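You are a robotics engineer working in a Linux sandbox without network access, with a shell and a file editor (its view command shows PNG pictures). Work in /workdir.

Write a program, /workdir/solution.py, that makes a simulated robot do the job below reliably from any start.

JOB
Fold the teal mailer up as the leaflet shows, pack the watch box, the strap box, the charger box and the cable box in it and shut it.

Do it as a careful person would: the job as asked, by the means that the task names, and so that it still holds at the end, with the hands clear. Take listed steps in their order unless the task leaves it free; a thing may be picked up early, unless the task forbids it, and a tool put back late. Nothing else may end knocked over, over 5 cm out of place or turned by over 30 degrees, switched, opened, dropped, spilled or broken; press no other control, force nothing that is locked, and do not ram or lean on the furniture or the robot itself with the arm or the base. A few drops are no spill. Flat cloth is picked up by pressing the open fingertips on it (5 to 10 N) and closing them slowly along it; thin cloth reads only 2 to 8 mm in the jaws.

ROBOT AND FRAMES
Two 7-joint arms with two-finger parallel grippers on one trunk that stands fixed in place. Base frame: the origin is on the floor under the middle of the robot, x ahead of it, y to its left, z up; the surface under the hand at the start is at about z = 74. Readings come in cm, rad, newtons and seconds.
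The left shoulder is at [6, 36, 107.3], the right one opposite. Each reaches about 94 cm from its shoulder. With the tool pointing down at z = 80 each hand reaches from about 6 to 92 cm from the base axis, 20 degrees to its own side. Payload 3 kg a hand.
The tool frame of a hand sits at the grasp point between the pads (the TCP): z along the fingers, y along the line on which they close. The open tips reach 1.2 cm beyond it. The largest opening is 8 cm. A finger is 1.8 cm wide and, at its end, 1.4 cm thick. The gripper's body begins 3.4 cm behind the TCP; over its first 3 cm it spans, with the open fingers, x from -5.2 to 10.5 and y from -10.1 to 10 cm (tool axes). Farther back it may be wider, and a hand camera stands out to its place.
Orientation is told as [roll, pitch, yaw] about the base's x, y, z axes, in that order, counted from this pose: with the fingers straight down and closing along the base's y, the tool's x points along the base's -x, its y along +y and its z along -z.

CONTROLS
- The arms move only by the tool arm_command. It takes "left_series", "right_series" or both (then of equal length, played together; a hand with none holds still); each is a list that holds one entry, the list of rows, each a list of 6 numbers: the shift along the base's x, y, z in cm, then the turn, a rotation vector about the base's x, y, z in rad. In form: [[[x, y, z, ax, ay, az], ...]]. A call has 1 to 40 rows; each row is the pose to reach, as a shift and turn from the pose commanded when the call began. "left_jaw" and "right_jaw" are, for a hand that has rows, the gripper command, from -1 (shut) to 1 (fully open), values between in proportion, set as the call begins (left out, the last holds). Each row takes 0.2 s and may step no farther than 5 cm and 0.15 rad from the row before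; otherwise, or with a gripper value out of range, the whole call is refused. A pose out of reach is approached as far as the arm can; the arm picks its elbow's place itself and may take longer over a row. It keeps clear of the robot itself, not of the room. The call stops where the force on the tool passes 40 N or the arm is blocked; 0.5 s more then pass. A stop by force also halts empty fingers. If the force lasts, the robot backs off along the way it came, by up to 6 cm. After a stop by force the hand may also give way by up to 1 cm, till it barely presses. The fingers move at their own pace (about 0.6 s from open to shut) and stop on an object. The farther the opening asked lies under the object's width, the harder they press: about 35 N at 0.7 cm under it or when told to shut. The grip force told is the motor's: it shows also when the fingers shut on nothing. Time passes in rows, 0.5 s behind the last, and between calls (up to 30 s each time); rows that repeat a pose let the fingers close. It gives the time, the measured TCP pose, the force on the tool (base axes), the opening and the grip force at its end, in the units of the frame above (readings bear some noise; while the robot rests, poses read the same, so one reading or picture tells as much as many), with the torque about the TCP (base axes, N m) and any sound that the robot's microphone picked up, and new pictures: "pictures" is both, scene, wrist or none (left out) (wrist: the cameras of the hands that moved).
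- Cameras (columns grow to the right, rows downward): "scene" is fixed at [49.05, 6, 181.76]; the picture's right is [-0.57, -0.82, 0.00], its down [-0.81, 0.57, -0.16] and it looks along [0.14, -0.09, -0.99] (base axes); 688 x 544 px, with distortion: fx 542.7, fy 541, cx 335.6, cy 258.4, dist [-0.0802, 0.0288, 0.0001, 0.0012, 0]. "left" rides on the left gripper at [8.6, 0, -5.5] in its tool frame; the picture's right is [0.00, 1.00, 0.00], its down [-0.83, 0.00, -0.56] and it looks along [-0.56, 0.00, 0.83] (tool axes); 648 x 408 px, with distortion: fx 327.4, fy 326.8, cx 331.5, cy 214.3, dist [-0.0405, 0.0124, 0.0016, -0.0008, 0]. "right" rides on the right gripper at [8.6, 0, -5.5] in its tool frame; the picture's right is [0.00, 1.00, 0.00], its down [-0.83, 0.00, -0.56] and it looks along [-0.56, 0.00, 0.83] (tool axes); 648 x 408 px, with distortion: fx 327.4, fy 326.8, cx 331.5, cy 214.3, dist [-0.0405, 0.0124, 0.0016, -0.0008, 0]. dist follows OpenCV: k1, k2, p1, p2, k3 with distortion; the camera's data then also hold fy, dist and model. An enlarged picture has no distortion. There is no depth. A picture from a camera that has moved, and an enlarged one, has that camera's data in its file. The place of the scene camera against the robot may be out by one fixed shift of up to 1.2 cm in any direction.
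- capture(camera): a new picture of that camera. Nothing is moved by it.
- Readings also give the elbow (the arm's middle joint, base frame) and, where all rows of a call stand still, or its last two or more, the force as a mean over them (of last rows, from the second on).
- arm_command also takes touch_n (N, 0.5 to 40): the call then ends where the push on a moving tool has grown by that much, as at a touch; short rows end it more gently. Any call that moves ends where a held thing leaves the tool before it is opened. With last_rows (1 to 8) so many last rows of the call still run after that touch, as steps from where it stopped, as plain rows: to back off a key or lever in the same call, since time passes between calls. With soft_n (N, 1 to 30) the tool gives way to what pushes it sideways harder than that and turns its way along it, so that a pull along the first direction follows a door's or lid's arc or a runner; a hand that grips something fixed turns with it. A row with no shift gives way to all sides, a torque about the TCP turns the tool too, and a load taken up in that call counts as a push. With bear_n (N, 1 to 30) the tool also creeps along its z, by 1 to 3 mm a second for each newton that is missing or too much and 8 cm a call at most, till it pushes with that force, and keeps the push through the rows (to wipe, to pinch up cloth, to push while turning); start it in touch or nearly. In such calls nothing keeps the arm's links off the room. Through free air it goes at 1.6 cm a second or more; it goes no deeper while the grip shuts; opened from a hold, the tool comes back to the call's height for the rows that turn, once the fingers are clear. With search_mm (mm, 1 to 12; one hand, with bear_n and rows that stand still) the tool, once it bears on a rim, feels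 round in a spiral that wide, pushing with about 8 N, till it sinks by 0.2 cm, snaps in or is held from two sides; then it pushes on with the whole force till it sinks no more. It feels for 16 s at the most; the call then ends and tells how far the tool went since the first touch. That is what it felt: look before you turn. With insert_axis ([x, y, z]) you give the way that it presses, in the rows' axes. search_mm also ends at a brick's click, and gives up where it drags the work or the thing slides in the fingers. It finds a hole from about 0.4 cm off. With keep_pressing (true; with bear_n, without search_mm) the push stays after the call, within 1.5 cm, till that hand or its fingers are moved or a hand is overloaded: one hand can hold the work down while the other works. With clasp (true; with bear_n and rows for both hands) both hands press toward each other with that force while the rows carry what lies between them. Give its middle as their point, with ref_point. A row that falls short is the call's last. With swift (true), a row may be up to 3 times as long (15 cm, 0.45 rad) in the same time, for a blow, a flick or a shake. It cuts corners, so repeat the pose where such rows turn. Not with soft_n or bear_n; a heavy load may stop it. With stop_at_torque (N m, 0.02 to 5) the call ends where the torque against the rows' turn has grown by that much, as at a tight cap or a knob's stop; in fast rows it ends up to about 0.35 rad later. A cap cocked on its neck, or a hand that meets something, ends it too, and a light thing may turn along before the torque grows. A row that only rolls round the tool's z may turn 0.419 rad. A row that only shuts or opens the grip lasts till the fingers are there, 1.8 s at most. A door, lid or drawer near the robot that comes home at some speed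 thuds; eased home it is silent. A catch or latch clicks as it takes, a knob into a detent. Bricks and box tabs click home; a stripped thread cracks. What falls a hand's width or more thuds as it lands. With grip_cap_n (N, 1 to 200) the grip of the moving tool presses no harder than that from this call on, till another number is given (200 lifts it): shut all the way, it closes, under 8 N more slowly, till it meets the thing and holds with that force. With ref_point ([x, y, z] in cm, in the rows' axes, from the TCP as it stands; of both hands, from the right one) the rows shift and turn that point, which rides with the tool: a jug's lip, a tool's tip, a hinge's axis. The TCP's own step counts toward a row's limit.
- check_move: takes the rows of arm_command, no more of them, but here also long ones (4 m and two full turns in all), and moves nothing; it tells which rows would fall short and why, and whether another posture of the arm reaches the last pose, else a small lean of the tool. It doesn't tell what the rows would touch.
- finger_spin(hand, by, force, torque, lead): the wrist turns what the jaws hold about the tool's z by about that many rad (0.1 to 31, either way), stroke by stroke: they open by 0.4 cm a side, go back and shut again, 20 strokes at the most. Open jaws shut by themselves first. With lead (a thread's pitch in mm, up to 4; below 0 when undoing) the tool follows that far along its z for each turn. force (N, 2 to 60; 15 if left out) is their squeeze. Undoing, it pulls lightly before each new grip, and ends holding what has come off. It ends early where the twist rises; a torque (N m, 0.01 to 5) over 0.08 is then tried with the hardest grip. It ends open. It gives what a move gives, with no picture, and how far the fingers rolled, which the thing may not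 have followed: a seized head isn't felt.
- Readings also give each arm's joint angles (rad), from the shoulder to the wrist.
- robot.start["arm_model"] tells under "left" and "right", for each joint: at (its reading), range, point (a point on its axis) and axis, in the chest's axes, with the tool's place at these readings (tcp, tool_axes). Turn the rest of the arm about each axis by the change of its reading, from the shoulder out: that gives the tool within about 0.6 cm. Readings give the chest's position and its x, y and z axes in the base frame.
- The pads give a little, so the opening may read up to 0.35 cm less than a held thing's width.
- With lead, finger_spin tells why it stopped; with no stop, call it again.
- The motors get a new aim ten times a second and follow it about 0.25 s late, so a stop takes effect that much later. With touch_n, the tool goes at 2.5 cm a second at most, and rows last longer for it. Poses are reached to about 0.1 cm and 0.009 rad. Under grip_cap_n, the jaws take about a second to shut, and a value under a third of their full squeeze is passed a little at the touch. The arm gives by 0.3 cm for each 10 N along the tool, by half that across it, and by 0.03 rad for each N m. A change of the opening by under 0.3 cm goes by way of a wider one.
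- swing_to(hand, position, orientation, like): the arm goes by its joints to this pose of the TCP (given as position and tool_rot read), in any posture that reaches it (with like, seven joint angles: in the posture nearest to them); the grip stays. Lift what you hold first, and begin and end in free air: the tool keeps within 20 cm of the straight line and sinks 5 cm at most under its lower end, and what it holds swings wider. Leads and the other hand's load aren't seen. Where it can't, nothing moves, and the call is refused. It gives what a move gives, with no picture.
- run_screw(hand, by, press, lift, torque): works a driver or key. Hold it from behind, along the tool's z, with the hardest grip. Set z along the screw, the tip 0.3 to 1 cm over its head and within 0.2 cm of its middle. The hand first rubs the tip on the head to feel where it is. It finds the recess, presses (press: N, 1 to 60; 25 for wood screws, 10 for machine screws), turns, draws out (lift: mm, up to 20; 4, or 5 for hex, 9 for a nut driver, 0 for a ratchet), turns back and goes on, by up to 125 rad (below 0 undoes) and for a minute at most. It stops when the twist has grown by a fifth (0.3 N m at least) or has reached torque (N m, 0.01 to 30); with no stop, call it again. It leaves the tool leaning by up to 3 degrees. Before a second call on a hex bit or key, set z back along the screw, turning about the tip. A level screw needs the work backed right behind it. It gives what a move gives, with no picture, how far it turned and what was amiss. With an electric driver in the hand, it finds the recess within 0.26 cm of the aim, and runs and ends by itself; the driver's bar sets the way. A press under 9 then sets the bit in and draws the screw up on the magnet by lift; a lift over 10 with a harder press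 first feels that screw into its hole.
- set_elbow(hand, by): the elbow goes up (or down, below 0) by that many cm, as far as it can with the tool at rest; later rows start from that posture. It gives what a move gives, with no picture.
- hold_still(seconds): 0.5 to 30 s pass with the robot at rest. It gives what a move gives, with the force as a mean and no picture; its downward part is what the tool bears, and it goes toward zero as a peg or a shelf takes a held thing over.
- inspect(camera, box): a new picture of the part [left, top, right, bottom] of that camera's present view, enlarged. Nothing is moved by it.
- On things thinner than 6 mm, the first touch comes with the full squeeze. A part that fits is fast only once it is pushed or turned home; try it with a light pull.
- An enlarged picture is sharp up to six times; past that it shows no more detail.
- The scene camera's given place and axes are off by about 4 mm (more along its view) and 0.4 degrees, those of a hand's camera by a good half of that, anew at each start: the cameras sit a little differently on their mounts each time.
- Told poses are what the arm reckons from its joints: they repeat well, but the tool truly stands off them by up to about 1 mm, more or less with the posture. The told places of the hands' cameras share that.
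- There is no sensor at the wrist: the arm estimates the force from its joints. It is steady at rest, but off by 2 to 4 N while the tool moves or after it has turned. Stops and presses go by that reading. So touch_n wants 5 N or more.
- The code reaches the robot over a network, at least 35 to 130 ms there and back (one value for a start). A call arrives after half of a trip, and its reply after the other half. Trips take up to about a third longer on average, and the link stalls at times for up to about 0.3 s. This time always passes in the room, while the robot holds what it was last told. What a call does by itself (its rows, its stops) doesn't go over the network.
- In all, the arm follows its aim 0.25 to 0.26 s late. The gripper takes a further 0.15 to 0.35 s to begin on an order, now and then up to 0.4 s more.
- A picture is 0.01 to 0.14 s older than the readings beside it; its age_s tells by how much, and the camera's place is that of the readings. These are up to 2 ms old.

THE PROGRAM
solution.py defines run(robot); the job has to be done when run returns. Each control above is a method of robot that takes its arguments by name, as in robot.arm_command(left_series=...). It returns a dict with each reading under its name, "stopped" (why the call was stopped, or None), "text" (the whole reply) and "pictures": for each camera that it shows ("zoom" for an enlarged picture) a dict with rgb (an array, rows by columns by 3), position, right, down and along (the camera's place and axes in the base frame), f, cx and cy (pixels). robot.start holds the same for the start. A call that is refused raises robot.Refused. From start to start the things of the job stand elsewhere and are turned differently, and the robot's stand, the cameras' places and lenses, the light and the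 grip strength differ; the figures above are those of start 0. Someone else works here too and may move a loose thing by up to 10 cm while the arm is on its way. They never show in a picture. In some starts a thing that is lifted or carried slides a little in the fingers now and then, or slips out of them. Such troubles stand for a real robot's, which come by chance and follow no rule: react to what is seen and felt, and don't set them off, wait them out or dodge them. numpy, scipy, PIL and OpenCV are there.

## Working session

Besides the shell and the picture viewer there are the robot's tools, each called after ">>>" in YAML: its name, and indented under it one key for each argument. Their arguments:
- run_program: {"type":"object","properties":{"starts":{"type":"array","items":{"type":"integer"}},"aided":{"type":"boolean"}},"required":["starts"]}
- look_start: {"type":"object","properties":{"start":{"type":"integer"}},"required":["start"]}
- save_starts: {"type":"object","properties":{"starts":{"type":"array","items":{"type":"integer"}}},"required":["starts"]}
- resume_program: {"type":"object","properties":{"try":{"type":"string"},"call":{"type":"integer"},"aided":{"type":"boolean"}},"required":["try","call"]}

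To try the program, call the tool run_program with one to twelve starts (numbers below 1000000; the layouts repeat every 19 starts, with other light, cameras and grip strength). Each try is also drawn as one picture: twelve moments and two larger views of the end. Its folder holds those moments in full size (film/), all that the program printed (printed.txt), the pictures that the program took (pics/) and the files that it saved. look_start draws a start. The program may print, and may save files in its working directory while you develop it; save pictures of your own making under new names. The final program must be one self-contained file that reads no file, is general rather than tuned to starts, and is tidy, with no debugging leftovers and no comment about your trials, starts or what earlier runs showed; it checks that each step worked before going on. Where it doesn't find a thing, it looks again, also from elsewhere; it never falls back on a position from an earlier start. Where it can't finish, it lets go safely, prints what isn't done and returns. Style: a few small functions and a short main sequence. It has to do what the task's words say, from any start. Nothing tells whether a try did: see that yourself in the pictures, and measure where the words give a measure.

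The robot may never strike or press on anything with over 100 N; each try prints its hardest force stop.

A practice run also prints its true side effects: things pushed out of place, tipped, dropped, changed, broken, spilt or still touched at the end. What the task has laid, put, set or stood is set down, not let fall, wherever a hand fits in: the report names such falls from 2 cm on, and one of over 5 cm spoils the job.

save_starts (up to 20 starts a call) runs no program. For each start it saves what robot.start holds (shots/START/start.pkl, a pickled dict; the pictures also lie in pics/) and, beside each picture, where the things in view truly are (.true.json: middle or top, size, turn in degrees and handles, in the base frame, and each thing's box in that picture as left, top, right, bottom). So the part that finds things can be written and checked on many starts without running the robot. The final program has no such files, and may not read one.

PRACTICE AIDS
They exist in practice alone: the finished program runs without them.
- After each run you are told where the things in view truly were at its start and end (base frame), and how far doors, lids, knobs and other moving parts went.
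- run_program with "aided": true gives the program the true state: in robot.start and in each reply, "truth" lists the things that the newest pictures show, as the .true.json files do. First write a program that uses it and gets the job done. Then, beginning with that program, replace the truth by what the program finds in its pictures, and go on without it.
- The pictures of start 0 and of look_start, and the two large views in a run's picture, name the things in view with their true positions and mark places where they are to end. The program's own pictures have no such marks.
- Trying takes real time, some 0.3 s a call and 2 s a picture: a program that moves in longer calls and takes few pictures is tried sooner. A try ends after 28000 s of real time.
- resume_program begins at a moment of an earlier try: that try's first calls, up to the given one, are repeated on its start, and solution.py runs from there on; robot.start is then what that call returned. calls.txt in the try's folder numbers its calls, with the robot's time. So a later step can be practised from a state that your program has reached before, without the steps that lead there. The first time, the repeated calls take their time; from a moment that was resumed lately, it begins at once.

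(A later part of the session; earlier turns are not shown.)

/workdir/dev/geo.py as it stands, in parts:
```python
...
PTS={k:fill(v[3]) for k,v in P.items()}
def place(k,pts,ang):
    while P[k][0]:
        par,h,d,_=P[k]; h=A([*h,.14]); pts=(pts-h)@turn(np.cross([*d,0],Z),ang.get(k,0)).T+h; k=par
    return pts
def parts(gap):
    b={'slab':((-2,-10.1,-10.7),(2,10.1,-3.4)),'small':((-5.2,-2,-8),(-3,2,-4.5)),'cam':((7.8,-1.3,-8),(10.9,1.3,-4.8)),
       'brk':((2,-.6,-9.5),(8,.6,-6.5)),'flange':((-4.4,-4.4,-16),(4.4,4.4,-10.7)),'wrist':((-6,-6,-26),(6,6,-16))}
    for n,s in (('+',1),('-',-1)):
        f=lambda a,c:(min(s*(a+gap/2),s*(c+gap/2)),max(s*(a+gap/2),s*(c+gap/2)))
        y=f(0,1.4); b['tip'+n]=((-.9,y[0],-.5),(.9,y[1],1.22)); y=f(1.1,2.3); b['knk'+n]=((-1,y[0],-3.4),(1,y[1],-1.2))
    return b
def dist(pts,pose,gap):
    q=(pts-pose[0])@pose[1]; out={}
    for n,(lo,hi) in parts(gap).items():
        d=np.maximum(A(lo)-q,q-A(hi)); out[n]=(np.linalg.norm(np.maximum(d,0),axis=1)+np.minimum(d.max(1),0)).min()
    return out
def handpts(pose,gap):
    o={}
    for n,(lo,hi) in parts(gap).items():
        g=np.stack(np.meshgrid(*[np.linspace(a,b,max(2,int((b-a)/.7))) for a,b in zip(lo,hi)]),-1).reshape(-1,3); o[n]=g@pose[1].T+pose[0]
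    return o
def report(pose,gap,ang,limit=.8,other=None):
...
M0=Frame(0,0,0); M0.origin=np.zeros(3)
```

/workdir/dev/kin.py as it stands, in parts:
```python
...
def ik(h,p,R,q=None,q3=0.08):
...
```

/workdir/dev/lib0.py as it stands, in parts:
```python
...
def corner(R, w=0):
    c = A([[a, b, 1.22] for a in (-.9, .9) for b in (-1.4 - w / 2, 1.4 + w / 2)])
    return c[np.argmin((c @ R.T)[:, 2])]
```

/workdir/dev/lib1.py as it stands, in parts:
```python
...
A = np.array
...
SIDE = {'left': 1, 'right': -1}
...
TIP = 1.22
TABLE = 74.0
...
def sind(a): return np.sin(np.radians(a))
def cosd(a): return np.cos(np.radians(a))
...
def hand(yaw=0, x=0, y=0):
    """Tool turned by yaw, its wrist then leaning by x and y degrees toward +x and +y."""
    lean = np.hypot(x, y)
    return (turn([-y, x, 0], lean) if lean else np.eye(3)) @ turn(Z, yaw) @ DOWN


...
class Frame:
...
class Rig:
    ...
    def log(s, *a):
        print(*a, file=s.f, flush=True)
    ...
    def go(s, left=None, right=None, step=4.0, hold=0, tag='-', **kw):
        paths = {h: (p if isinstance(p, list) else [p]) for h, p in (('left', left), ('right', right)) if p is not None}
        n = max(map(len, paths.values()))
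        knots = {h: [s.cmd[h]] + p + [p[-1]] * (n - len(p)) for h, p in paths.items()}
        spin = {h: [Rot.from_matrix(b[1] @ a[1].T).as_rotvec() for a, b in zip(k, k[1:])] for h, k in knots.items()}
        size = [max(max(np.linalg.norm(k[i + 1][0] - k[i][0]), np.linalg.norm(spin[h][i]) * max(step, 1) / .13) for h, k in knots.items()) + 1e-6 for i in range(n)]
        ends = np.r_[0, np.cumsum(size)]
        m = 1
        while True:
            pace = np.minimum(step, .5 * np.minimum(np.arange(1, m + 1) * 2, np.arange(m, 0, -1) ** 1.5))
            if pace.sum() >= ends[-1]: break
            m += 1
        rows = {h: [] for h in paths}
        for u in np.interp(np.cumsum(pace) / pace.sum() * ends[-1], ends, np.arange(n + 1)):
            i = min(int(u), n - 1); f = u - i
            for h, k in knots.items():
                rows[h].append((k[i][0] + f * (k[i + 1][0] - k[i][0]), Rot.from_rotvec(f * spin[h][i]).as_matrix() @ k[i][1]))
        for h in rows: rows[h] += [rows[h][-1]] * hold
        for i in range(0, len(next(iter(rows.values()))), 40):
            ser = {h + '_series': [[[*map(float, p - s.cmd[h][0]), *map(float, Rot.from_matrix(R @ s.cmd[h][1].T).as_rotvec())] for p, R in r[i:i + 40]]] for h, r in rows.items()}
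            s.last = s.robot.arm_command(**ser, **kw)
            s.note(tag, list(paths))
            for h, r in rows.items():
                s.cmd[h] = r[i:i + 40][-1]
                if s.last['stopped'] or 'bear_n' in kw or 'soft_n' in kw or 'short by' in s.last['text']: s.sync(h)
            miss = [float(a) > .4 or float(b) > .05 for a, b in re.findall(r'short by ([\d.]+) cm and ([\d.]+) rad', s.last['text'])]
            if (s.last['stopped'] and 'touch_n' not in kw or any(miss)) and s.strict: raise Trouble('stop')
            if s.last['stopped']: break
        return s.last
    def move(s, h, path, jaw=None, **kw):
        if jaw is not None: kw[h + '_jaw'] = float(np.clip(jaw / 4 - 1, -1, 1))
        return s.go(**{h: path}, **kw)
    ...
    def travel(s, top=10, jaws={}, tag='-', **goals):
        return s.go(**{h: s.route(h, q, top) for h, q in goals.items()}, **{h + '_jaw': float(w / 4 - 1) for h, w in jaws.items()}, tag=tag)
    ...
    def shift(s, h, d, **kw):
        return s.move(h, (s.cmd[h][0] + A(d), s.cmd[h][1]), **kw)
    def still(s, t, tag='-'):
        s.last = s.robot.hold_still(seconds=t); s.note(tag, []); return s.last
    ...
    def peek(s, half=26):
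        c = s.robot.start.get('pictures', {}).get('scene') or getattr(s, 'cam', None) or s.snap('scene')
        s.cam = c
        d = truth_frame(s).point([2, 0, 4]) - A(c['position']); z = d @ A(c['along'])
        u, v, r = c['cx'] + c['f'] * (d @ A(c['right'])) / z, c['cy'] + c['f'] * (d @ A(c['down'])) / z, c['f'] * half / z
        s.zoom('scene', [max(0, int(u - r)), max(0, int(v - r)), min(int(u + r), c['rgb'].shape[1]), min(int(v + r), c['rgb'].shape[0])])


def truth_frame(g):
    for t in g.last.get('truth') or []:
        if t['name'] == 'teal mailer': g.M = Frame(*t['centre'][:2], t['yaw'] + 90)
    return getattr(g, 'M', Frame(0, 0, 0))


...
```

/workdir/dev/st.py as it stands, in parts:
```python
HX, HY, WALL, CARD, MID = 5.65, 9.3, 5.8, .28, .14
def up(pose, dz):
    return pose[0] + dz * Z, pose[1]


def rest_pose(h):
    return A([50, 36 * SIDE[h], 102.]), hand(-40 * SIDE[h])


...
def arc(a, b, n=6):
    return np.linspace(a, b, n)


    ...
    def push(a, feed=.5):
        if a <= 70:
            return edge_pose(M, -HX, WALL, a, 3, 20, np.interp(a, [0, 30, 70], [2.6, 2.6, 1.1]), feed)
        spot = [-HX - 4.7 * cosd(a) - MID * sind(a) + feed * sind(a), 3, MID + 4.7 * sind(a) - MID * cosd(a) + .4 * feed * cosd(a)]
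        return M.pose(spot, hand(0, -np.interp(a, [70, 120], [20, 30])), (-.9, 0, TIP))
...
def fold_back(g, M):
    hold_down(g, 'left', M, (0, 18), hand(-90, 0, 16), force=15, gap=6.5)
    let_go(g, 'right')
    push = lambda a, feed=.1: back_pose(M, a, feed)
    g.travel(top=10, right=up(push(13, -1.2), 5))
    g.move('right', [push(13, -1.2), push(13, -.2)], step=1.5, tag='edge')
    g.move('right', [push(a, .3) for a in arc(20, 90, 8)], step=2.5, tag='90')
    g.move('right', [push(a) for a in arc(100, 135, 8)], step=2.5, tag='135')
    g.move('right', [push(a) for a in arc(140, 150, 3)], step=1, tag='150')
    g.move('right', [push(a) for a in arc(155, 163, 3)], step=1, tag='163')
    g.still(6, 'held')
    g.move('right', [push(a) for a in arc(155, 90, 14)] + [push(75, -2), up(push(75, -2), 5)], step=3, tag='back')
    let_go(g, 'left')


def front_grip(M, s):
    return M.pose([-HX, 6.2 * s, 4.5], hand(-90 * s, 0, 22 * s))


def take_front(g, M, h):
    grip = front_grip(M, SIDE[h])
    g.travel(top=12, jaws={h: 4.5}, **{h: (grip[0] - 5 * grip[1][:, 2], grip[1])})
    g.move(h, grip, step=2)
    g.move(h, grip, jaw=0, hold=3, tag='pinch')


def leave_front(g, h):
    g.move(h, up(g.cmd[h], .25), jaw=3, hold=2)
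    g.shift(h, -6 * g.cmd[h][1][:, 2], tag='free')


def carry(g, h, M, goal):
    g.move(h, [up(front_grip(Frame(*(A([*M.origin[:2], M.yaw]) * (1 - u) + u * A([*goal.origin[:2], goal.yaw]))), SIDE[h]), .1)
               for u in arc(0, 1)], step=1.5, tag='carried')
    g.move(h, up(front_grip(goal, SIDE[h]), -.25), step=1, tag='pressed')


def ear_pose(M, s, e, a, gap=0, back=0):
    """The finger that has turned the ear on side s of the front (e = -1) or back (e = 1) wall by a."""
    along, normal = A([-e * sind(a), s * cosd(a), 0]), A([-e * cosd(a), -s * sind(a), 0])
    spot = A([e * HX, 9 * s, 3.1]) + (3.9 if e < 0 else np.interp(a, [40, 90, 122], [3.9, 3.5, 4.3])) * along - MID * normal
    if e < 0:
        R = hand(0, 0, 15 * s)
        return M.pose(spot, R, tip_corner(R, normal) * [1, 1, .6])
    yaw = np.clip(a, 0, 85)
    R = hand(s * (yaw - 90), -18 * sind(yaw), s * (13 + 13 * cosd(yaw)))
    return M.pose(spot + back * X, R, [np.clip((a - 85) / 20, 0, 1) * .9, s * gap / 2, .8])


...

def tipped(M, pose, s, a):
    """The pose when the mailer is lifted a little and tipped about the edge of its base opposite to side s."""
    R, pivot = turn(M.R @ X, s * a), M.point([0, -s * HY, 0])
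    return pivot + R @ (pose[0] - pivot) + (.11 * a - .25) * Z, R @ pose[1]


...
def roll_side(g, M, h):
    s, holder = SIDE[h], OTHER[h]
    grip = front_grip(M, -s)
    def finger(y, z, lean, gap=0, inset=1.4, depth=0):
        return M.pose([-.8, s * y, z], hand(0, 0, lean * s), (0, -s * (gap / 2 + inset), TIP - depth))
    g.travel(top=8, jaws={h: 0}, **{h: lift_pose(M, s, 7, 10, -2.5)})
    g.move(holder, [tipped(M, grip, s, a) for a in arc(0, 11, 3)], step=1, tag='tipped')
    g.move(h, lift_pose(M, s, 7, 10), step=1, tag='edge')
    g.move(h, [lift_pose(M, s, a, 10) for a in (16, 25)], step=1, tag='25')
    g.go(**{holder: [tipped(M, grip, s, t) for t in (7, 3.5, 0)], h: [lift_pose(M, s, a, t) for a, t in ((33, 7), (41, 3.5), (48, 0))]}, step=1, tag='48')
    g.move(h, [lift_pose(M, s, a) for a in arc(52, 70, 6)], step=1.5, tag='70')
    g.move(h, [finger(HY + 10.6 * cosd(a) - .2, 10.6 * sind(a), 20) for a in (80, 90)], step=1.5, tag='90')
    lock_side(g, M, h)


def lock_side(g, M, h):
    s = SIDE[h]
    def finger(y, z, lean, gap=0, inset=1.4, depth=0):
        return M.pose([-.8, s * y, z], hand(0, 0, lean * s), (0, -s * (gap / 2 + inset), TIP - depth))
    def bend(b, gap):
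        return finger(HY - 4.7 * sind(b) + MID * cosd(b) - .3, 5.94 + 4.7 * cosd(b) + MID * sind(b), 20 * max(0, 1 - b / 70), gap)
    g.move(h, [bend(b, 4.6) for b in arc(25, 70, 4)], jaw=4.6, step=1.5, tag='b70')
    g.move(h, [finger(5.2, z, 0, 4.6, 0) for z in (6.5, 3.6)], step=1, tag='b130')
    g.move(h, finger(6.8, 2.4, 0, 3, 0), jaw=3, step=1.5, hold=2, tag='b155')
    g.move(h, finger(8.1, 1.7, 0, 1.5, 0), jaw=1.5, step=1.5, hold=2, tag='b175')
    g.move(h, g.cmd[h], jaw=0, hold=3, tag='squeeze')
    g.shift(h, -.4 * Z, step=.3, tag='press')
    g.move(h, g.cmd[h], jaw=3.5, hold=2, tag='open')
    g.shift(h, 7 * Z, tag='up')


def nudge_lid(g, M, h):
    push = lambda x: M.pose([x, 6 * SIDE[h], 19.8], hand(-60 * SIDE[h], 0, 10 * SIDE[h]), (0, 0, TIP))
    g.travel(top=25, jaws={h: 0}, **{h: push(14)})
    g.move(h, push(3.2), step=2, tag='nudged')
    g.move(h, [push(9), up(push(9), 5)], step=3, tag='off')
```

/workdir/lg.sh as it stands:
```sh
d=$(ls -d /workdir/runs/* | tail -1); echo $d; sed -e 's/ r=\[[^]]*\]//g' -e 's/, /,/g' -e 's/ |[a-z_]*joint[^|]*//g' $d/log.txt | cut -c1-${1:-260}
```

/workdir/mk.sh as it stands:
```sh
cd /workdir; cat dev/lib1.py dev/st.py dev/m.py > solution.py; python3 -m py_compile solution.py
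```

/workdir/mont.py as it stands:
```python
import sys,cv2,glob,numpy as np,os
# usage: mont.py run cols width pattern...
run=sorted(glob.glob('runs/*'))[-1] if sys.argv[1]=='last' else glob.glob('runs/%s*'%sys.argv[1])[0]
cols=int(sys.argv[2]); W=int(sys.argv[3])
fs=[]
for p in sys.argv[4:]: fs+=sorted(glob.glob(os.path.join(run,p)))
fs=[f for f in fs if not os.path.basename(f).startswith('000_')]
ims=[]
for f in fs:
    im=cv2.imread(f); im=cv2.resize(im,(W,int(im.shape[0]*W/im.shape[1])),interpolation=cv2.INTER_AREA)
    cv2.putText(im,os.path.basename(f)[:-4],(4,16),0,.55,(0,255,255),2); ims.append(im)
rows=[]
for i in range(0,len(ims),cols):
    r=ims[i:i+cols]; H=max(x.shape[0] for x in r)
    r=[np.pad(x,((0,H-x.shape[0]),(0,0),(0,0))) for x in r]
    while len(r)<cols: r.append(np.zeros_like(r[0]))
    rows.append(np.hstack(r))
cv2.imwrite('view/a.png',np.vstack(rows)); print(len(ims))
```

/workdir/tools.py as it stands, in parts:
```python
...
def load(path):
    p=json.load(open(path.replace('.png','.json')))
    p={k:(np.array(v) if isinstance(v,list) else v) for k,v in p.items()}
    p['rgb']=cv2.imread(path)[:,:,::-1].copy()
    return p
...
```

```bash
cd /workdir; sh lg.sh; cut -c1-600 runs/044*/printed.txt; python3 mont.py last 1 688 'pics/*zoom.png'
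```

```text
/workdir/runs/044_start13
#1 press t=247.4 R p=[-0.62,-8.84,2.7] F=[0,-1,33] w=3.51 |heard: click,click || Rin=92 Rout=90 LlidW=2 RfE=91 Rtop=88 RbE=90 f=84 b=87 M=60.3,0.4,0
press {'right inner wall': 91.7,'right wall top': 88.0,'back wall': 87.3} {'heard'}
still {'right inner wall': 90.2,'right wall top': 89.6,'back wall': 87.3} set()
#3 shut t=254.4 R p=[-0.69,-9.13,2.66] F=[2,-2,32] w=0.9 || Rin=90 Rtop=91 M=60.4,0.6,0 tilt1
shut {'right inner wall': 89.5,'right wall top': 91.0,'back wall': 87.4} set()
still {'right inner wall': 89.5,'right wall top': 91.1,'back wall': 87.4} set()
#5 open t=261.9 R p=[-0.82,-8.98,2.68] F=[1,1,2] w=3.51 || lid=11 M=60.4,0.5,1
open {'right inner wall': 89.5,'right wall top': 89.8,'lid': 11.1} set()
#6 up t=263.5 R p=[-0.98,-9.08,8.1] F=[1,-1,1] w=3.51 || M=60.2,0.4,0
up {'right wall top': 89.8,'right inner wall': 89.5,'lid': 10.5} set()
#7 rest t=267.3 L p=[-9.73,35.81,27.95] F=[1,0,1] R p=[-11.14,-36.3,26.96] F=[1,1,1] w=3.51 || M=60.3,0.3,1
time: 245.8
left_position: [66.97, 11.41, 87.48]
left_tool_rot: [-0.008, -0.428, -1.573]
left_force: [0.7, 1.0, 3.8]
left_mean force: [0.67, 0.78, 3.59]
left_wrist_torque: [0.31, 0.23, -0.19]
left_width: 0.0
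left_gripper_force: 34.3
left_joint angles: [-0.702, 1.08, 1.154, 1.85, -0.784, 0.768, -0.867]
left_elbow: [33.39, 49.2, 119.19]
right_position: [59.68, -8.62, 76.86]
right_tool_rot: [-0.004, -0.003, 0.005]
right_force: [1.6, 0.8, 1.8]
right_mean force: [1.48, 0.76, 1.96]
right_wrist_torque: [-0.1, 0.26, 0.07]
right_width: 3.51
right_gripper_force: 0.0
right_joint angles: [0.949, 0.733, -0.464, 1.96, 0.571, 0.578, 0.096]
right_elbow: [24.5, -16.51, 125.8]
right joints allow a turn about the tool's z of: [2.269, -4.712]
chest position: [-0.0, -0.01, 107.29]
chest axes: [[1.0, 0.0, 0.0], [0.0, 1.0, 0.0], [0.0, 0.0, 1.0]]
press ['time: 247.4', 'heard: click, click']
still ['time: 252.0']
shut ['time: 254.4']
still ['time: 259.0']
open ['time: 261.9']
up ['time: 263.5']
1
```

View /workdir/view/a.png

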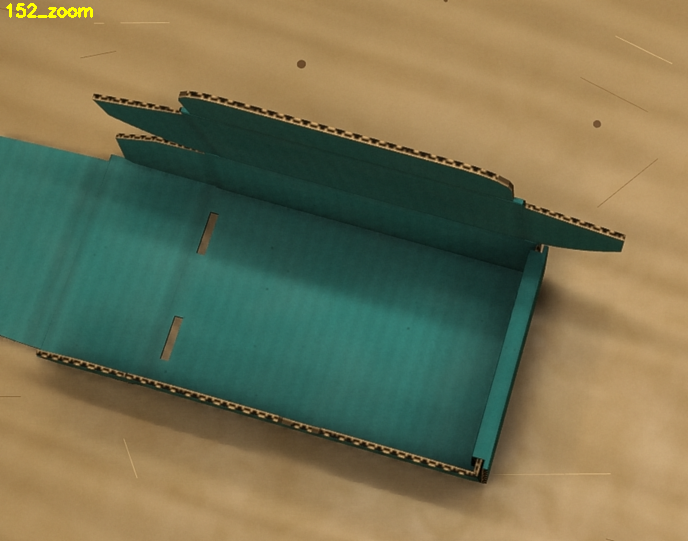

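```bash
cd /workdir
python3 - <<'E'
import json,glob
print({tuple(t['foot_top_z']) for f in glob.glob('shots/*/pics/000_scene.true.json') for t in (lambda d:d if isinstance(d,list) else d['things'])(json.load(open(f))) if t['name']=='teal mailer'})
E
cat > dev/earopt.py <<'E'
import sys; sys.path.insert(0,'/workdir/dev')
from geo import *
import kin
exec(open('/workdir/dev/st.py').read())
from scipy.optimize import least_squares
s=-1; GAP=7.6
KN=[0,70,132]
def pose(a,T,M=M0,s=-1):
    yaw,lx,ly=[np.interp(a,KN,t) for t in T]
    along,normal=A([-sind(a),s*cosd(a),0]),A([-cosd(a),-s*sind(a),0])
    R=hand(-s*yaw,lx,s*ly)
    spot=A([HX,9*s,3.0])+4.2*along-MID*normal
    c=A([[x,s*(GAP/2+y),zz] for x in(-.9,.9) for y in (0,1.4) for zz in (-.2,1.22)])
    d=c@R.T@normal; w=np.exp((d-d.max())/.15); tp=w@c/w.sum()
    p,R=M0.pose(spot,R,tp)
    return M.pose(p-normal*(d.max()-tp@R.T@normal),R)
HP=np.vstack(list(handpts(front_grip(M0,1),.28).values()))[::3]
OB={k:np.vstack([place(k,PTS[k],dict(f=90,b=b,lid=l))[::3] for b,l in ((78,0),(92,3))]) for k in ('b','lid','RW','f','RfE','tuck')}
ALL=np.vstack(list(OB.values())); ALL=ALL[ALL[:,1]<0]
BX=parts(GAP); COR={n:A(np.meshgrid(*zip(lo,hi))).reshape(3,-1).T for n,(lo,hi) in BX.items()}
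def clear(a,T):
    ps=pose(a,T); out={n+'/box':d-.14 for n,d in dist(ALL,ps,GAP).items()}
    for n,d in dist(place('RbE',PTS['RbE'][::2],dict(b=88,RbE=a)),ps,GAP).items():
        if n!='tip-': out[n+'/ear']=d-.14+(.8 if n=='knk-' else 0)
    for n,c in COR.items(): out[n+'/table']=(c@ps[1].T+ps[0])[:,2].min()-.3
    out['holder']=min(dist(HP,ps,GAP).values())-.5
    return out
AS=(-28,-10,10,30,50,70,85,100,116,132)
if __name__=='__main__':
  for T0,w in ((A([[145,105,35],[26,25,-5],[20,32,40]],float),.02),(A([[145,105,20],[26,15,-15],[20,30,20]],float),.05)):
    f=lambda u:np.r_[np.concatenate([np.maximum(1.1-A(list(clear(a,u.reshape(3,3)).values())),0) for a in AS]),w*np.maximum(np.hypot(*u.reshape(3,3)[1:])-33,0)]
    r=least_squares(f,T0.ravel(),diff_step=.02,max_nfev=25); T=r.x.reshape(3,3).round(); print(T.tolist())
    for a in AS:
        mg=[kin.ik(h,*pose(a,T,Frame(60,0,0),SIDE[h]))[2] for h in SIDE]
        print(a,' '.join(f'{k}={d:.1f}' for k,d in sorted(clear(a,T).items(),key=lambda t:t[1])[:3]),[f'j{m.argmin()+1}={m.min():.2f}' for m in mg])
E
timeout 550 python3 dev/earopt.py
```

```text
{(74.0, 74.3)}
[[143.0, 105.0, 45.0], [24.0, 31.0, -0.0], [18.0, 32.0, 56.0]]
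-28 small/box=1.1 tip-/table=1.7 tip+/table=1.7 ['j2=0.84', 'j2=0.84']
-10 small/box=1.1 slab/box=1.7 flange/box=1.7 ['j2=0.88', 'j2=0.88']
10 slab/box=1.1 small/box=1.4 cam/table=1.6 ['j2=0.92', 'j2=0.92']
30 slab/box=1.0 cam/table=1.0 small/box=1.3 ['j2=0.94', 'j2=0.94']
50 cam/table=0.7 slab/box=1.0 small/box=1.0 ['j2=0.96', 'j2=0.96']
70 tip+/box=0.9 cam/table=0.9 slab/box=1.0 ['j2=0.98', 'j2=0.98']
85 tip+/box=0.6 flange/box=0.9 slab/box=1.1 ['j2=1.04', 'j2=1.04']
100 tip+/box=0.7 flange/box=0.7 cam/table=1.2 ['j4=1.05', 'j4=1.05']
116 tip+/box=0.5 flange/box=1.0 cam/table=1.1 ['j4=1.01', 'j4=1.01']
132 cam/box=0.6 slab/table=0.6 brk/box=1.0 ['j4=1.01', 'j4=1.01']
[[132.0, 105.0, 23.0], [25.0, 17.0, -16.0], [24.0, 34.0, 39.0]]
-28 cam/table=1.0 small/box=1.0 tip-/table=1.5 ['j2=0.85', 'j2=0.85']
-10 small/box=0.9 cam/table=1.0 tip-/table=1.6 ['j2=0.88', 'j2=0.88']
10 cam/table=1.0 small/box=1.3 tip-/table=1.6 ['j2=0.94', 'j2=0.94']
30 cam/table=1.0 slab/box=1.3 tip-/table=1.6 ['j2=0.99', 'j2=0.99']
50 slab/box=0.8 cam/table=0.8 tip+/box=1.1 ['j2=1.03', 'j2=1.03']
70 tip+/box=-0.2 slab/box=0.4 cam/table=0.7 ['j4=1.06', 'j4=1.06']
85 tip+/box=0.3 slab/box=0.7 flange/box=0.9 ['j4=0.98', 'j4=0.98']
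100 tip+/box=-0.1 slab/box=1.0 flange/box=1.1 ['j4=0.95', 'j4=0.95']
116 tip+/box=-0.4 cam/box=1.0 knk+/box=1.1 ['j4=0.97', 'j4=0.97']
132 tip-/table=1.2 small/box=1.4 brk/box=1.7 ['j6=0.94', 'j6=0.94']
```

```bash
cd /workdir; python3 - <<'E'
s=open('dev/earopt.py').read()
s=s.replace("s=-1; GAP=7.6","s=-1; G2=float(sys.argv[1]); gap=lambda a:7.6 if a<55 else G2")
s=s.replace("    yaw,lx,ly=[np","    GAP=gap(a); yaw,lx,ly=[np")
s=s.replace("BX=parts(GAP); COR={n:A(np.meshgrid(*zip(lo,hi))).reshape(3,-1).T for n,(lo,hi) in BX.items()}","CORS={G:{n:A(np.meshgrid(*zip(lo,hi))).reshape(3,-1).T for n,(lo,hi) in parts(G).items()} for G in (7.6,G2)}")
s=s.replace("    ps=pose(a,T); out","    GAP=gap(a); COR=CORS[GAP]; ps=pose(a,T); out")
s=s.replace("((A([[145,105,35],[26,25,-5],[20,32,40]],float),.02),(A([[145,105,20],[26,15,-15],[20,30,20]],float),.05))","((A([[132,90,15],[25,5,-18],[24,34,25]],float),.06),)")
s=s.replace("AS=(-28,-10,10,30,50,70,85,100,116,132)","AS=(-28,-10,10,30,50,60,70,85,100,116,132)")
open('dev/earopt.py','w').write(s)
E
(python3 dev/earopt.py 4.5 > /tmp/a.txt & python3 dev/earopt.py 2.5 > /tmp/b.txt; wait); cut -c1-75 /tmp/a.txt /tmp/b.txt
```

```text
[[154.0, 90.0, -7.0], [30.0, 14.0, -26.0], [16.0, 36.0, 30.0]]
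-28 cam/table=0.9 tip+/table=1.5 small/box=1.5 ['j2=0.74', 'j2=0.74']
-10 cam/table=1.0 tip+/table=1.5 tip-/table=1.7 ['j2=0.78', 'j2=0.78']
10 slab/box=1.1 cam/table=1.2 small/box=1.7 ['j2=0.88', 'j2=0.88']
30 slab/box=0.7 cam/table=1.4 tip-/table=1.6 ['j2=0.98', 'j2=0.98']
50 tip+/box=0.5 slab/box=0.9 cam/table=1.3 ['j2=1.05', 'j2=1.05']
60 small/box=0.8 cam/table=0.9 slab/box=1.2 ['j2=1.03', 'j2=1.03']
70 cam/table=0.8 small/box=1.0 tip+/box=1.3 ['j2=1.05', 'j2=1.05']
85 knk+/box=0.4 flange/box=0.7 tip+/box=0.9 ['j4=1.00', 'j4=1.00']
100 knk+/box=0.8 flange/box=1.0 small/box=1.1 ['j6=0.95', 'j6=0.95']
116 small/box=1.0 tip-/table=1.4 brk/box=1.9 ['j6=0.81', 'j6=0.81']
132 small/box=0.9 slab/table=1.1 tip-/table=1.3 ['j6=0.18', 'j6=0.18']
[[145.0, 93.0, 5.0], [30.0, 8.0, -24.0], [17.0, 35.0, 30.0]]
-28 small/box=1.0 cam/table=1.1 tip-/table=1.6 ['j2=0.76', 'j2=0.76']
-10 cam/table=1.1 small/box=1.2 tip-/table=1.6 ['j2=0.81', 'j2=0.81']
10 small/box=1.2 slab/box=1.3 cam/table=1.4 ['j2=0.90', 'j2=0.90']
30 slab/box=0.7 tip-/table=1.6 cam/table=1.7 ['j2=1.00', 'j2=1.00']
50 tip+/box=0.3 slab/box=0.6 cam/table=1.5 ['j4=1.07', 'j4=1.07']
60 small/box=0.7 slab/box=0.8 cam/table=1.1 ['j2=1.04', 'j2=1.04']
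70 cam/table=0.8 slab/box=1.1 small/box=1.2 ['j2=1.05', 'j2=1.05']
85 flange/box=0.7 slab/box=1.1 small/box=1.2 ['j4=1.00', 'j4=1.00']
100 slab/box=0.9 flange/box=1.0 small/box=1.1 ['j6=0.91', 'j6=0.91']
116 small/box=0.8 cam/box=1.1 tip+/ear=1.2 ['j6=0.81', 'j6=0.81']
132 small/box=0.8 brk/box=0.8 tip+/ear=1.1 ['j6=0.22', 'j6=0.79']
```

```bash
cd /workdir; python3 - <<'E'
s=open('dev/st.py').read()
s=s.replace("""    g.move('right', [push(a) for a in arc(140, 150, 3)], step=1, tag='150')
    g.move('right', [push(a) for a in arc(155, 163, 3)], step=1, tag='163')
""","""    g.move('right', [push(a) for a in arc(140, 152, 3)], step=1, tag='152')
""").replace("arc(155, 90, 14)","arc(145, 90, 12)")
a=s.index('def ear_pose'); b=s.index('def tipped')
s=s[:a]+'''def corner(R, way, lo=-1.4, hi=1.4):
    """The place (tool frame) where a fingertip that spans lo to hi in y meets a plane ahead of it."""
    points = A([[x, y, z] for x in (-.9, .9) for y in (lo, hi) for z in (0, TIP)])
    weight = np.exp(points @ R.T @ way / .12)
    return weight @ points / weight.sum()


def ear_pose(M, s, e, a, gap=0):
    """The finger that has turned the ear on side s of the front (e = -1) or back (e = 1) wall by a."""
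    along, normal = A([-e * sind(a), s * cosd(a), 0]), A([-e * cosd(a), -s * sind(a), 0])
    spot = A([e * HX, 9 * s, 3]) + 4.1 * along - MID * normal
    if e < 0:
        R = hand(s * np.interp(a, [100, 150], [0, 25]), 0, 15 * s)
        return M.pose(spot, R, corner(R, normal))
    yaw, x, y = (np.interp(a, [0, 70, 132], v) for v in ([145, 93, 10], [30, 8, -22], [17, 35, 30]))
    R = hand(-s * yaw, x, s * y)
    return M.pose(spot, R, corner(R, normal, s * gap / 2, s * (gap / 2 + 1.4)))


def away(pose, d):
    return pose[0] - d * pose[1][:, 2], pose[1]


def fold_ears(g, M, h):
    s = SIDE[h]
    start = ear_pose(M, s, 1, -32, 7.6)
    g.travel(top=10, jaws={h: 7.6}, **{h: away(start, 9)})
    g.move(h, start, step=2, tag='at ear')
    g.move(h, [ear_pose(M, s, 1, a, 7.6) for a in arc(-15, 40, 5)], step=1.5, tag='bE40')
    g.move(h, [ear_pose(M, s, 1, a, 2.5) for a in arc(55, 132, 7)], jaw=2.5, step=1.5, tag='bE132')
    g.still(6, 'held')
    g.move(h, [ear_pose(M, s, 1, a, 2.5) for a in arc(120, 60, 5)] + [away(ear_pose(M, s, 1, 60, 2.5), 7)], step=2, tag='back')
    start = ear_pose(M, s, -1, -28)
    g.travel(top=9, jaws={h: 0}, **{h: start})
    g.move(h, [ear_pose(M, s, -1, a) for a in arc(-10, 146, 12)], step=1.5, tag='fE146')
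    g.still(6, 'held')
    g.move(h, [ear_pose(M, s, -1, a) for a in arc(130, 70, 5)] + [up(ear_pose(M, s, -1, 70), 5)], step=2, tag='back')


'''+s[b:]
a=s.index('def lock_side'); b=s.index('def nudge_lid')
s=s[:a]+'''def lock_side(g, M, h):
    s = SIDE[h]
    def finger(y, z, lean, gap=0, inset=1.4):
        return M.pose([-.8, s * y, z], hand(0, 0, lean * s), (0, -s * (gap / 2 + inset), TIP))
    def bend(b, gap):
        return finger(HY - 4.7 * sind(b) + MID * cosd(b) - .3, 5.94 + 4.7 * cosd(b) + MID * sind(b), 20 * max(0, 1 - b / 70), gap)
    g.move(h, [bend(b, 4.6) for b in arc(25, 70, 4)], jaw=4.6, step=1.5, tag='b70')
    g.move(h, [finger(5.2, z, 0, 4.6, 0) for z in (6.5, 3.6)] + [finger(6.5, 2.3, 0, 4.6, 0)], step=1, tag='b150')
    g.move(h, finger(6.5, .7, 0, 4.6, 0), step=.4, tag='press')
    for _ in range(10):
        g.still(3)
        g.log('  z', round(g.pose(h)[0][2] - TABLE, 2), g.last[h + '_force'], g.ang.get('b'), [t['now'] for t in g.last['truth'] if t['name'].endswith((h + ' wall top', 'back wall'))])
        if g.pose(h)[0][2] < TABLE + 2.75:
            break
    g.move(h, [finger(6.5, 2, 0, 4.6, 0), finger(7.6, 2, 0, 2.4, 0)], jaw=2.4, step=1, tag='b165')
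    g.move(h, finger(8.55, 2, 0, .9, 0), jaw=0, step=1, hold=6, grip_cap_n=14, tag='squeeze')
    g.move(h, finger(8.55, .6, 0, .9, 0), step=.4, hold=5, tag='home')
    g.move(h, finger(8, 1.6, 0, 2, 0), jaw=3.5, hold=3, grip_cap_n=200, tag='open')
    g.shift(h, 7 * Z, tag='up')


def lid_pose(M, a, r, y=-4):
    """The fingertips on the inner face of the lid when it leans back by a."""
    along, normal = A([sind(a), 0, cosd(a)]), A([cosd(a), 0, -sind(a)])
    R = hand(0, -15)
    return M.pose([HX, y, WALL + MID] + r * along - MID * normal, R, corner(R, normal))


def open_lid(g, M, h):
    g.travel(top=24, jaws={h: 0}, **{h: lid_pose(M, -15, 14.5)})
    for a0, a1 in ((0, 20), (30, 50), (60, 80), (90, 105)):
        g.move(h, [lid_pose(M, a, np.interp(a, [20, 70], [14.5, 9])) for a in arc(a0, a1, 3)], step=1.5, tag=f'lid{a1}')
    g.still(6, 'held')
    g.move(h, [lid_pose(M, a, np.interp(a, [20, 70], [14.5, 9])) for a in arc(90, 20, 6)] + [up(lid_pose(M, 20, 14.5), 5)], step=2, tag='back')
'''
open('dev/st.py','w').write(s)
s=open('dev/lib1.py').read()
s=s.replace("if (s.last['stopped'] and 'touch_n' not in kw or any(miss))","if (s.last['stopped'] and 'touch_n' not in kw and 'left the tool' not in s.last['stopped'] or any(miss))")
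open('dev/lib1.py','w').write(s)
E
cat > dev/m.py <<'E'

def main(g):
    g.shift('left', 5 * Z)
    fold_back(g, truth_frame(g))
    g.travel(left=rest_pose('left'), right=rest_pose('right'), tag='rest')
    take_front(g, truth_frame(g), 'left')
    M = Frame(60, 0, 0)
    carry(g, 'left', truth_frame(g), M)
    fold_ears(g, M, 'right')
    take_front(g, M, 'right')
    leave_front(g, 'left')
    fold_ears(g, M, 'left')
    roll_side(g, M, 'left')
    take_front(g, M, 'left')
    leave_front(g, 'right')
    roll_side(g, M, 'right')
    open_lid(g, M, 'right')
    g.travel(right=rest_pose('right'), tag='rest')
    g.peek(16)
E
cat > /tmp/t.py <<'E'
import sys; sys.path.insert(0,'/workdir/dev')
from geo import *
exec(open('/workdir/dev/st.py').read())
hold=(front_grip(M0,1),.28)
for a in (-28,0,60,100,125,146):
    print(a,report(ear_pose(M0,-1,-1,a),0,dict(f=90,b=90,RfE=a,RbE=80),1.0,other=hold))
for a in (0,20,40,60,100):
    print(a,report(lid_pose(M0,a,np.interp(a, [20, 70], [14.5, 9])),0,dict(f=90,b=90,lid=-a),1.0,other=hold))
print(report(front_grip(M0,-1),4.5,dict(f=90,b=90,RfE=88,RbE=80),1.0,other=hold))
print(report(front_grip(M0,1),4.5,dict(f=90,b=90,LfE=90,LbE=90,Lout=90,Ltop=90,Lin=90),1.0))
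E
python3 /tmp/t.py; sh mk.sh
```

```text
-28 tip+/RfE=0.6 knk+/RfE=0.8 tip-/RfE=-0.1 knk-/RfE=-0.3 hands slab/small=5.6
0 tip+/RfE=-0.0 knk+/RfE=-0.1 tip-/RfE=-0.0 knk-/RfE=0.4 hands slab/small=7.5
60 tip+/RfE=0.1 knk+/RfE=0.2 hands slab/small=7.1
100 wrist/tuck=0.7 tip+/RfE=0.1 knk+/RfE=0.3 tip+/RbE=0.3 tip-/RbE=0.3 hands slab/small=4.5
125 wrist/tuck=0.4 tip+/RfE=0.1 knk+/RfE=0.4 tip-/RfE=0.9 hands slab/small=3.6
146 slab/f=0.6 knk-/f=0.9 wrist/tuck=1.0 slab/RfE=0.8 tip+/RfE=-0.0 knk+/RfE=0.2 tip-/RfE=0.2 knk-/RfE=0.7 hands slab/small=3.4
0 tip+/tuck=-0.0 knk+/tuck=0.8 tip-/tuck=-0.0 knk-/tuck=0.8 hands slab/wrist=1.9
20 tip+/tuck=0.0 tip-/tuck=0.0 hands slab/wrist=5.7
40 tip+/lid=0.8 tip-/lid=0.8 tip+/tuck=0.0 tip-/tuck=0.0 hands slab/slab=6.8
60 tip+/lid=0.0 tip-/lid=0.0 tip+/tuck=0.6 tip-/tuck=0.6 hands slab/slab=6.1
100 tip+/lid=-0.0 tip-/lid=-0.0 tip+/tuck=0.8 tip-/tuck=0.8 hands wrist/wrist=6.2
slab/f=0.9 hands small/small=6.1
slab/f=0.9 slab/Lout=0.8 slab/Ltop=0.8 knk+/Ltop=0.5 knk+/Lin=0.5
```

```bash
cd /workdir; sed -i 's/+ 4.1 \* along - MID \* normal/+ (4 + .15 * e) * along - MID * normal/; s/def lid_pose(M, a, r, y=-4)/def lid_pose(M, a, r, y=-5.5)/; s/lid_pose(M, -15, 14.5)/lid_pose(M, -8, 14.5)/' dev/st.py; sh mk.sh
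```

```text
(no output)
```

>>> resume_program:
  try: "032_start13"
  call: 37
  aided: true

```text
start 13: the program ran to its end; ended at 294 s after 73 calls; force stops 1, the hardest at 46 N; side effects: post box front is still touched; post box left inner is still touched; picture: runs/045_start13/film.png
truly, at the start (base frame, cm): teal mailer middle [60.5, -2.0, 74.1], turned -90.0 degrees; watch box middle [64.2, 32.9, 74.9], turned 147.0 degrees; teal mailer inside top [60.9, -2.0, 74.3], turned -90.0 degrees; strap box middle [76.7, 32.1, 74.8], turned 120.0 degrees; charger box middle [56.8, -39.5, 74.9], turned 136.0 degrees; cable box middle [77.9, -34.1, 74.8], turned -60.0 degrees; teal mailer left front ear middle [52.1, 9.5, 74.1], turned to -0.0 degrees (shut 90.0, open 0.0); teal mailer left inner wall middle [60.5, 16.7, 74.1], turned to 0.0 degrees (shut 90.0, open 0.0); teal mailer left wall top middle [60.5, 13.5, 74.1], turned to 0.0 degrees (shut 90.0, open 0.0); teal mailer left outer wall middle [60.5, 10.3, 74.1], turned to -0.0 degrees (shut 90.0, open 0.0); teal mailer right inner wall middle [60.5, -20.6, 74.1], turned to 0.0 degrees (shut 90.0, open 0.0); teal mailer right wall top middle [60.5, -17.5, 74.1], turned to 0.0 degrees (shut 90.0, open 0.0); teal mailer right front ear middle [52.1, -13.5, 74.1], turned to -0.0 degrees (shut 90.0, open 0.0); teal mailer right outer wall middle [60.5, -14.2, 74.1], turned to -0.0 degrees (shut 90.0, open 0.0); teal mailer front wall middle [52.0, -2.0, 74.1], turned to 0.0 degrees (shut 90.0, open 0.0); teal mailer left back ear middle [68.9, 9.5, 74.1], turned to 0.0 degrees (shut 90.0, open 0.0)
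truly, at the end (base frame, cm): teal mailer middle [60.0, 0.1, 74.1], turned -90.0 degrees; watch box middle [64.2, 32.9, 74.9], turned 147.0 degrees; teal mailer inside top [60.4, 0.1, 74.3], turned -90.0 degrees; strap box middle [76.7, 32.1, 74.8], turned 120.0 degrees; charger box middle [56.8, -39.5, 74.9], turned 136.0 degrees; cable box middle [77.9, -34.1, 74.8], turned -60.0 degrees; teal mailer right front ear middle [56.9, -9.1, 76.9], turned to 85.0 degrees (shut 90.0, open 0.0); teal mailer left front ear middle [56.9, 9.2, 76.9], turned to 87.7 degrees (shut 90.0, open 0.0); teal mailer front wall middle [54.4, 0.1, 77.0], turned to 89.8 degrees (shut 90.0, open 0.0); teal mailer left inner wall middle [60.0, 8.8, 79.9], turned to 77.5 degrees (shut 90.0, open 0.0); teal mailer left outer wall middle [60.0, 10.6, 76.8], turned to 65.7 degrees (shut 90.0, open 0.0); teal mailer right outer wall middle [60.0, -12.1, 74.2], turned to 0.6 degrees (shut 90.0, open 0.0); teal mailer right back ear middle [63.4, -9.6, 77.0], turned to 73.1 degrees (shut 90.0, open 0.0); teal mailer left back ear middle [63.3, 8.6, 77.0], turned to 102.5 degrees (shut 90.0, open 0.0); teal mailer right wall top middle [60.0, -15.4, 74.2], turned to 1.2 degrees (shut 90.0, open 0.0); teal mailer back wall middle [65.8, 0.1, 77.1], turned to 88.0 degrees (shut 90.0, open 0.0)
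truly, parts that move: teal mailer left front ear turns from 90 (shut) to 0 (open) degrees: -0 at the start, -0.8 to 146.2 on the way, 87.7 at the end; teal mailer left inner wall turns from 90 (shut) to 0 (open) degrees: 0 at the start, 0 to 110.5 on the way, 77.5 at the end; teal mailer left wall top turns from 90 (shut) to 0 (open) degrees: 0 at the start, -0.4 to 78.5 on the way, 37.9 at the end; teal mailer left outer wall turns from 90 (shut) to 0 (open) degrees: -0 at the start, -0.3 to 90.4 on the way, 65.7 at the end; teal mailer right inner wall turns from 90 (shut) to 0 (open) degrees: 0 at the start, 0 to 2.1 on the way, 1.2 at the end; teal mailer right wall top turns from 90 (shut) to 0 (open) degrees: 0 at the start, -0.1 to 2.5 on the way, 1.2 at the end; teal mailer right front ear turns from 90 (shut) to 0 (open) degrees: -0 at the start, -0.8 to 146.1 on the way, 85 at the end; teal mailer right outer wall turns from 90 (shut) to 0 (open) degrees: -0 at the start, -0 to 6.5 on the way, 0.6 at the end
```

```bash
cd /workdir; sh lg.sh | cut -c1-210; python3 mont.py last 1 688 'pics/*zoom.png'
```

```text
/workdir/runs/045_start13
#4 hold t=93.9 L p=[-0.01,17.47,1.7] F=[-3,2,17] w=6.47 || f=81 b=13 M=51.6,-6.0,-11
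#5 off t=95.3 R p=[-1.2,-0.83,5.33] F=[2,0,1] || M=51.6,-6.0,-11
#7 edge t=100.4 R p=[28.11,2.01,3.86] F=[2,-1,1] || M=51.6,-6.0,-11
#8 90 t=103.8 R p=[6.61,1.97,20.95] F=[2,1,3] || tuck=4 lid=11 b=82 M=51.4,-5.9,-11
#9 135 t=106.4 R p=[1.96,1.94,6.2] F=[2,1,4] || b=134 lid=4 tuck=1 M=51.4,-5.9,-11
#10 152 t=107.8 R p=[2.99,2.07,4.3] F=[4,-1,22] || b=142 LbE=-8 lid=2 M=51.4,-5.9,-11
#11 held t=114.5 || b=147 LbE=-26 M=51.4,-5.9,-11
#12 back t=118.1 R p=[14.7,2.22,25.14] F=[-1,0,1] || LbE=-10 b=85 M=51.2,-5.9,-12
#13 off t=119.5 L p=[0.08,17.47,5.15] F=[0,0,2] w=6.47 || M=51.2,-5.9,-12
#14 rest t=123.7 L p=[-9.88,40.71,27.98] F=[0,1,1] w=6.47 R p=[5.06,-29.73,27.93] F=[1,1,1] || M=51.2,-5.9,-12
#17 pinch t=131.2 L p=[-5.64,6.16,4.48] F=[0,1,4] w=0.26 || f=90 b=82 M=51.2,-5.9,-12
#18 carried t=133.4 L p=[-5.61,6.12,4.6] F=[-1,1,3] w=0.26 || M=60.0,0.1,0 tilt1
#19 pressed t=134.2 L p=[-5.67,6.15,4.47] F=[0,1,7] w=0.26 || M=60.1,0.0,0
#21 at ear t=141.5 R p=[6.95,-16.29,3.61] F=[1,-1,0] w=7.63 || M=60.1,0.0,0
#22 bE40 t=143.5 R p=[0.4,-15.26,3.8] F=[0,-2,-1] w=7.63 || b=88 M=60.0,0.0,0
#23 bE132 t=147.2 R p=[0.83,-5.92,4.06] F=[-1,-1,3] w=2.52 || b=78 M=60.1,0.0,0
#24 held t=153.8 || M=60.2,0.0,0
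#25 back t=157.9 R p=[2.4,-16.59,9.37] F=[0,0,-1] w=2.52 || M=60.1,0.0,0
#27 fE146 t=165.3 R p=[-3.15,-7.72,3.53] F=[2,-1,3] || RfE=146 M=60.1,0.1,0
#28 held t=172.0 || M=60.0,0.1,0
#29 back t=174.4 R p=[-2.95,-12.07,8.66] F=[1,-1,0] || RfE=85 M=60.0,0.0,0
#32 pinch t=182.3 R p=[-5.73,-6.18,4.41] F=[0,-1,1] w=0.26 || M=60.1,0.0,0
#34 free t=185.2 L p=[-5.64,8.29,10.11] F=[0,0,2] w=2.96 || M=60.0,0.1,0
#36 at ear t=190.2 L p=[7.03,16.28,3.62] F=[0,0,3] w=7.57 || LbE=-8 b=65 M=60.0,0.0,0
#37 bE40 t=192.2 L p=[0.4,15.17,3.77] F=[1,2,3] w=7.57 || LbE=40 b=90 M=59.9,0.0,0
#38 bE132 t=196.0 L p=[0.92,5.83,4.1] F=[0,-1,1] w=2.49 || LbE=127 b=77 lid=-1 M=60.0,0.0,0
#39 held t=202.6 || M=60.1,0.0,0
#40 back t=206.6 L p=[2.51,16.56,9.41] F=[-1,0,3] w=2.49 || LbE=74 M=60.0,0.0,0
#42 fE146 t=214.1 L p=[-3.1,7.66,3.55] F=[0,1,0] || LfE=146 M=60.0,0.0,0
#43 held t=220.7 || M=60.0,0.0,0
#44 back t=223.1 L p=[-2.95,12.08,8.68] F=[-1,-1,0] || LfE=85 M=60.0,0.0,0
#46 tipped t=228.4 R p=[-5.66,-6.95,5.94] F=[2,0,0] w=0.26 || f=87 Rout=6 Rtop=2 Rin=2 M=60.0,-0.1,0 tilt11
#47 edge t=229.8 L p=[0.03,21.04,3.03] F=[-1,3,3] || M=60.0,-0.3,0 tilt11
#48 25 t=231.4 L p=[0.07,19.75,6.66] F=[0,1,1] || Lin=5 Ltop=6 Lout=10 M=60.0,-0.1,0 tilt11
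#49 48 t=232.9 L p=[-0.06,17.21,7.36] F=[-1,2,2] R p=[-5.68,-6.16,4.44] F=[0,-3,5] w=0.26 || Lin=9 Ltop=10 f=90 Lout=41 Rout=1 M=60.1,-0.1,0
#50 70 t=236.3 L p=[-0.92,14.4,10.59] F=[-1,2,0] || Lin=5 Ltop=6 Lout=67 LfE=88 LbE=82 b=75 M=60.1,-0.1,0
#51 90 t=237.7 L p=[-0.91,10.75,11.23] F=[0,1,1] || Lout=88 LbE=89 M=60.1,0.0,0
#52 b70 t=239.3 L p=[-0.89,8.35,8.97] F=[2,3,2] w=4.61 || Ltop=59 Lin=14 Lout=90 LfE=90 LbE=97 M=60.1,0.0,0
#53 b150 t=241.3 L p=[-0.91,8.33,3.82] F=[-1,-3,7] w=4.67 || Lin=96 Ltop=49 LbE=91 M=60.1,0.1,0
#54 press t=243.0 L p=[-0.75,8.33,3.1] F=[-6,-1,27] w=4.67 || Lout=89 Lin=103 Ltop=45 LbE=89 b=76 M=60.0,0.1,0
  z 3.06 [-5.1,-2.4,26.1] 76.5 [50.6,77.5]
  z 3.02 [-4.4,-3.9,23.9] 76.5 [55.6,78.3]
  z 2.99 [-4.2,-3.4,23.0] 76.5 [59.5,78.9]
  z 2.98 [-3.4,-4.4,21.2] 76.5 [62.8,79.5]
  z 2.96 [-2.7,-5.1,21.3] 76.5 [65.8,80.0]
  z 2.93 [-2.5,-4.0,19.4] 76.5 [68.5,80.5]
  z 2.89 [-1.3,-5.0,19.6] 76.5 [71.4,80.9]
  z 2.86 [-0.5,-4.5,19.1] 76.5 [73.9,81.4]
  z 2.84 [-1.4,-4.3,17.6] 76.5 [76.3,81.8]
  z 2.81 [-0.7,-5.2,16.7] 76.5 [78.5,82.2]
#65 b165 t=280.7 L p=[-0.79,8.56,3.16] F=[1,-2,0] w=2.44 || Lin=92 Ltop=73 b=82 M=60.0,0.2,0
#66 squeeze t=282.7 L p=[-0.78,8.97,3.21] F=[1,3,1] w=0.9 || Lin=110 Ltop=70 M=60.0,0.1,0
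#67 home t=285.1 L p=[-0.82,9.02,3.11] F=[-7,8,30] w=0.9 || Lin=108 Ltop=72 M=60.1,0.0,0
#68 open t=286.7 L p=[-0.81,8.96,2.87] F=[1,-1,2] w=3.51 || Lin=88 Ltop=74 M=60.0,0.0,0
#69 up t=288.3 L p=[-0.85,8.88,9.81] F=[1,1,0] w=3.51 || Lin=62 Ltop=45 LfE=86 Lout=51 LbE=81 M=60.0,0.1,0
#71 - t=294.1 L p=[-5.75,5.45,6.97] F=[-2,2,3] w=4.52 STOP:stopped in row 5 (left hand): the force on the tool passed its limit at 46 N (the readings || LfE=88 Lin=80 Ltop=38 Lout=71 LbE=121 b=90 M=60.1,0.2,0
HALT stop
1
```

```bash
cd /workdir
python3 - <<'E'
s=open('dev/st.py').read()
a=s.index("    g.move(h, finger(6.5, .7, 0, 4.6, 0), step=.4"); b=s.index('def lid_pose')
s=s[:a]+'''    def press(y, gap, done):
        for _ in range(10):
            g.move(h, finger(y, min(g.pose(h)[0][2] - TABLE - TIP, 1.9) - 1.4, 0, gap, 0), step=.4, hold=10, tag='press')
            if done():
                return True
    press(6.5, 4.6, lambda: g.pose(h)[0][2] < TABLE + 2.9)
    g.move(h, [finger(6.5, 2, 0, 4.6, 0), finger(7.6, 2, 0, 2.4, 0)], jaw=2.4, step=1, tag='b165')
    g.move(h, finger(8.52, 2, 0, .92, 0), jaw=.8, step=1, hold=6, tag='squeeze')
    press(8.52, .92, lambda: 'click' in str(g.last.get('heard')))
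    g.move(h, finger(7.6, 1.7, 0, 2.8, 0), jaw=3.5, hold=3, tag='open')
    g.shift(h, 7 * Z, tag='up')


def nudge_lid(g, M, h):
    s = SIDE[h]
    push = lambda x: M.pose([x, 11 * s, 12.5], hand(-90 * s, 0, 25 * s), (0, -1.4 * s, TIP))
    g.travel(top=24, jaws={h: 0}, **{h: push(12)})
    g.move(h, push(4.6), step=1.5, hold=3, tag='nudged')
    g.move(h, push(8), step=2, tag='off')


'''+s[b:]
s=s.replace("g.travel(top=10, jaws={h: 7.6}","g.travel(top=24, jaws={h: 7.6}").replace("g.travel(top=8, jaws={h: 0}, **{h: lift_pose","g.travel(top=24, jaws={h: 0}, **{h: lift_pose")
open('dev/st.py','w').write(s)
E
cat > dev/m.py <<'E'

def main(g):
    M = Frame(60, 0, 0)
    nudge_lid(g, M, 'left')
    roll_side(g, M, 'left')
    take_front(g, M, 'left')
    leave_front(g, 'right')
    roll_side(g, M, 'right')
    open_lid(g, M, 'right')
    g.travel(right=rest_pose('right'), tag='rest')
    g.peek(16)
E
sh mk.sh
```

```text
(no output)
```

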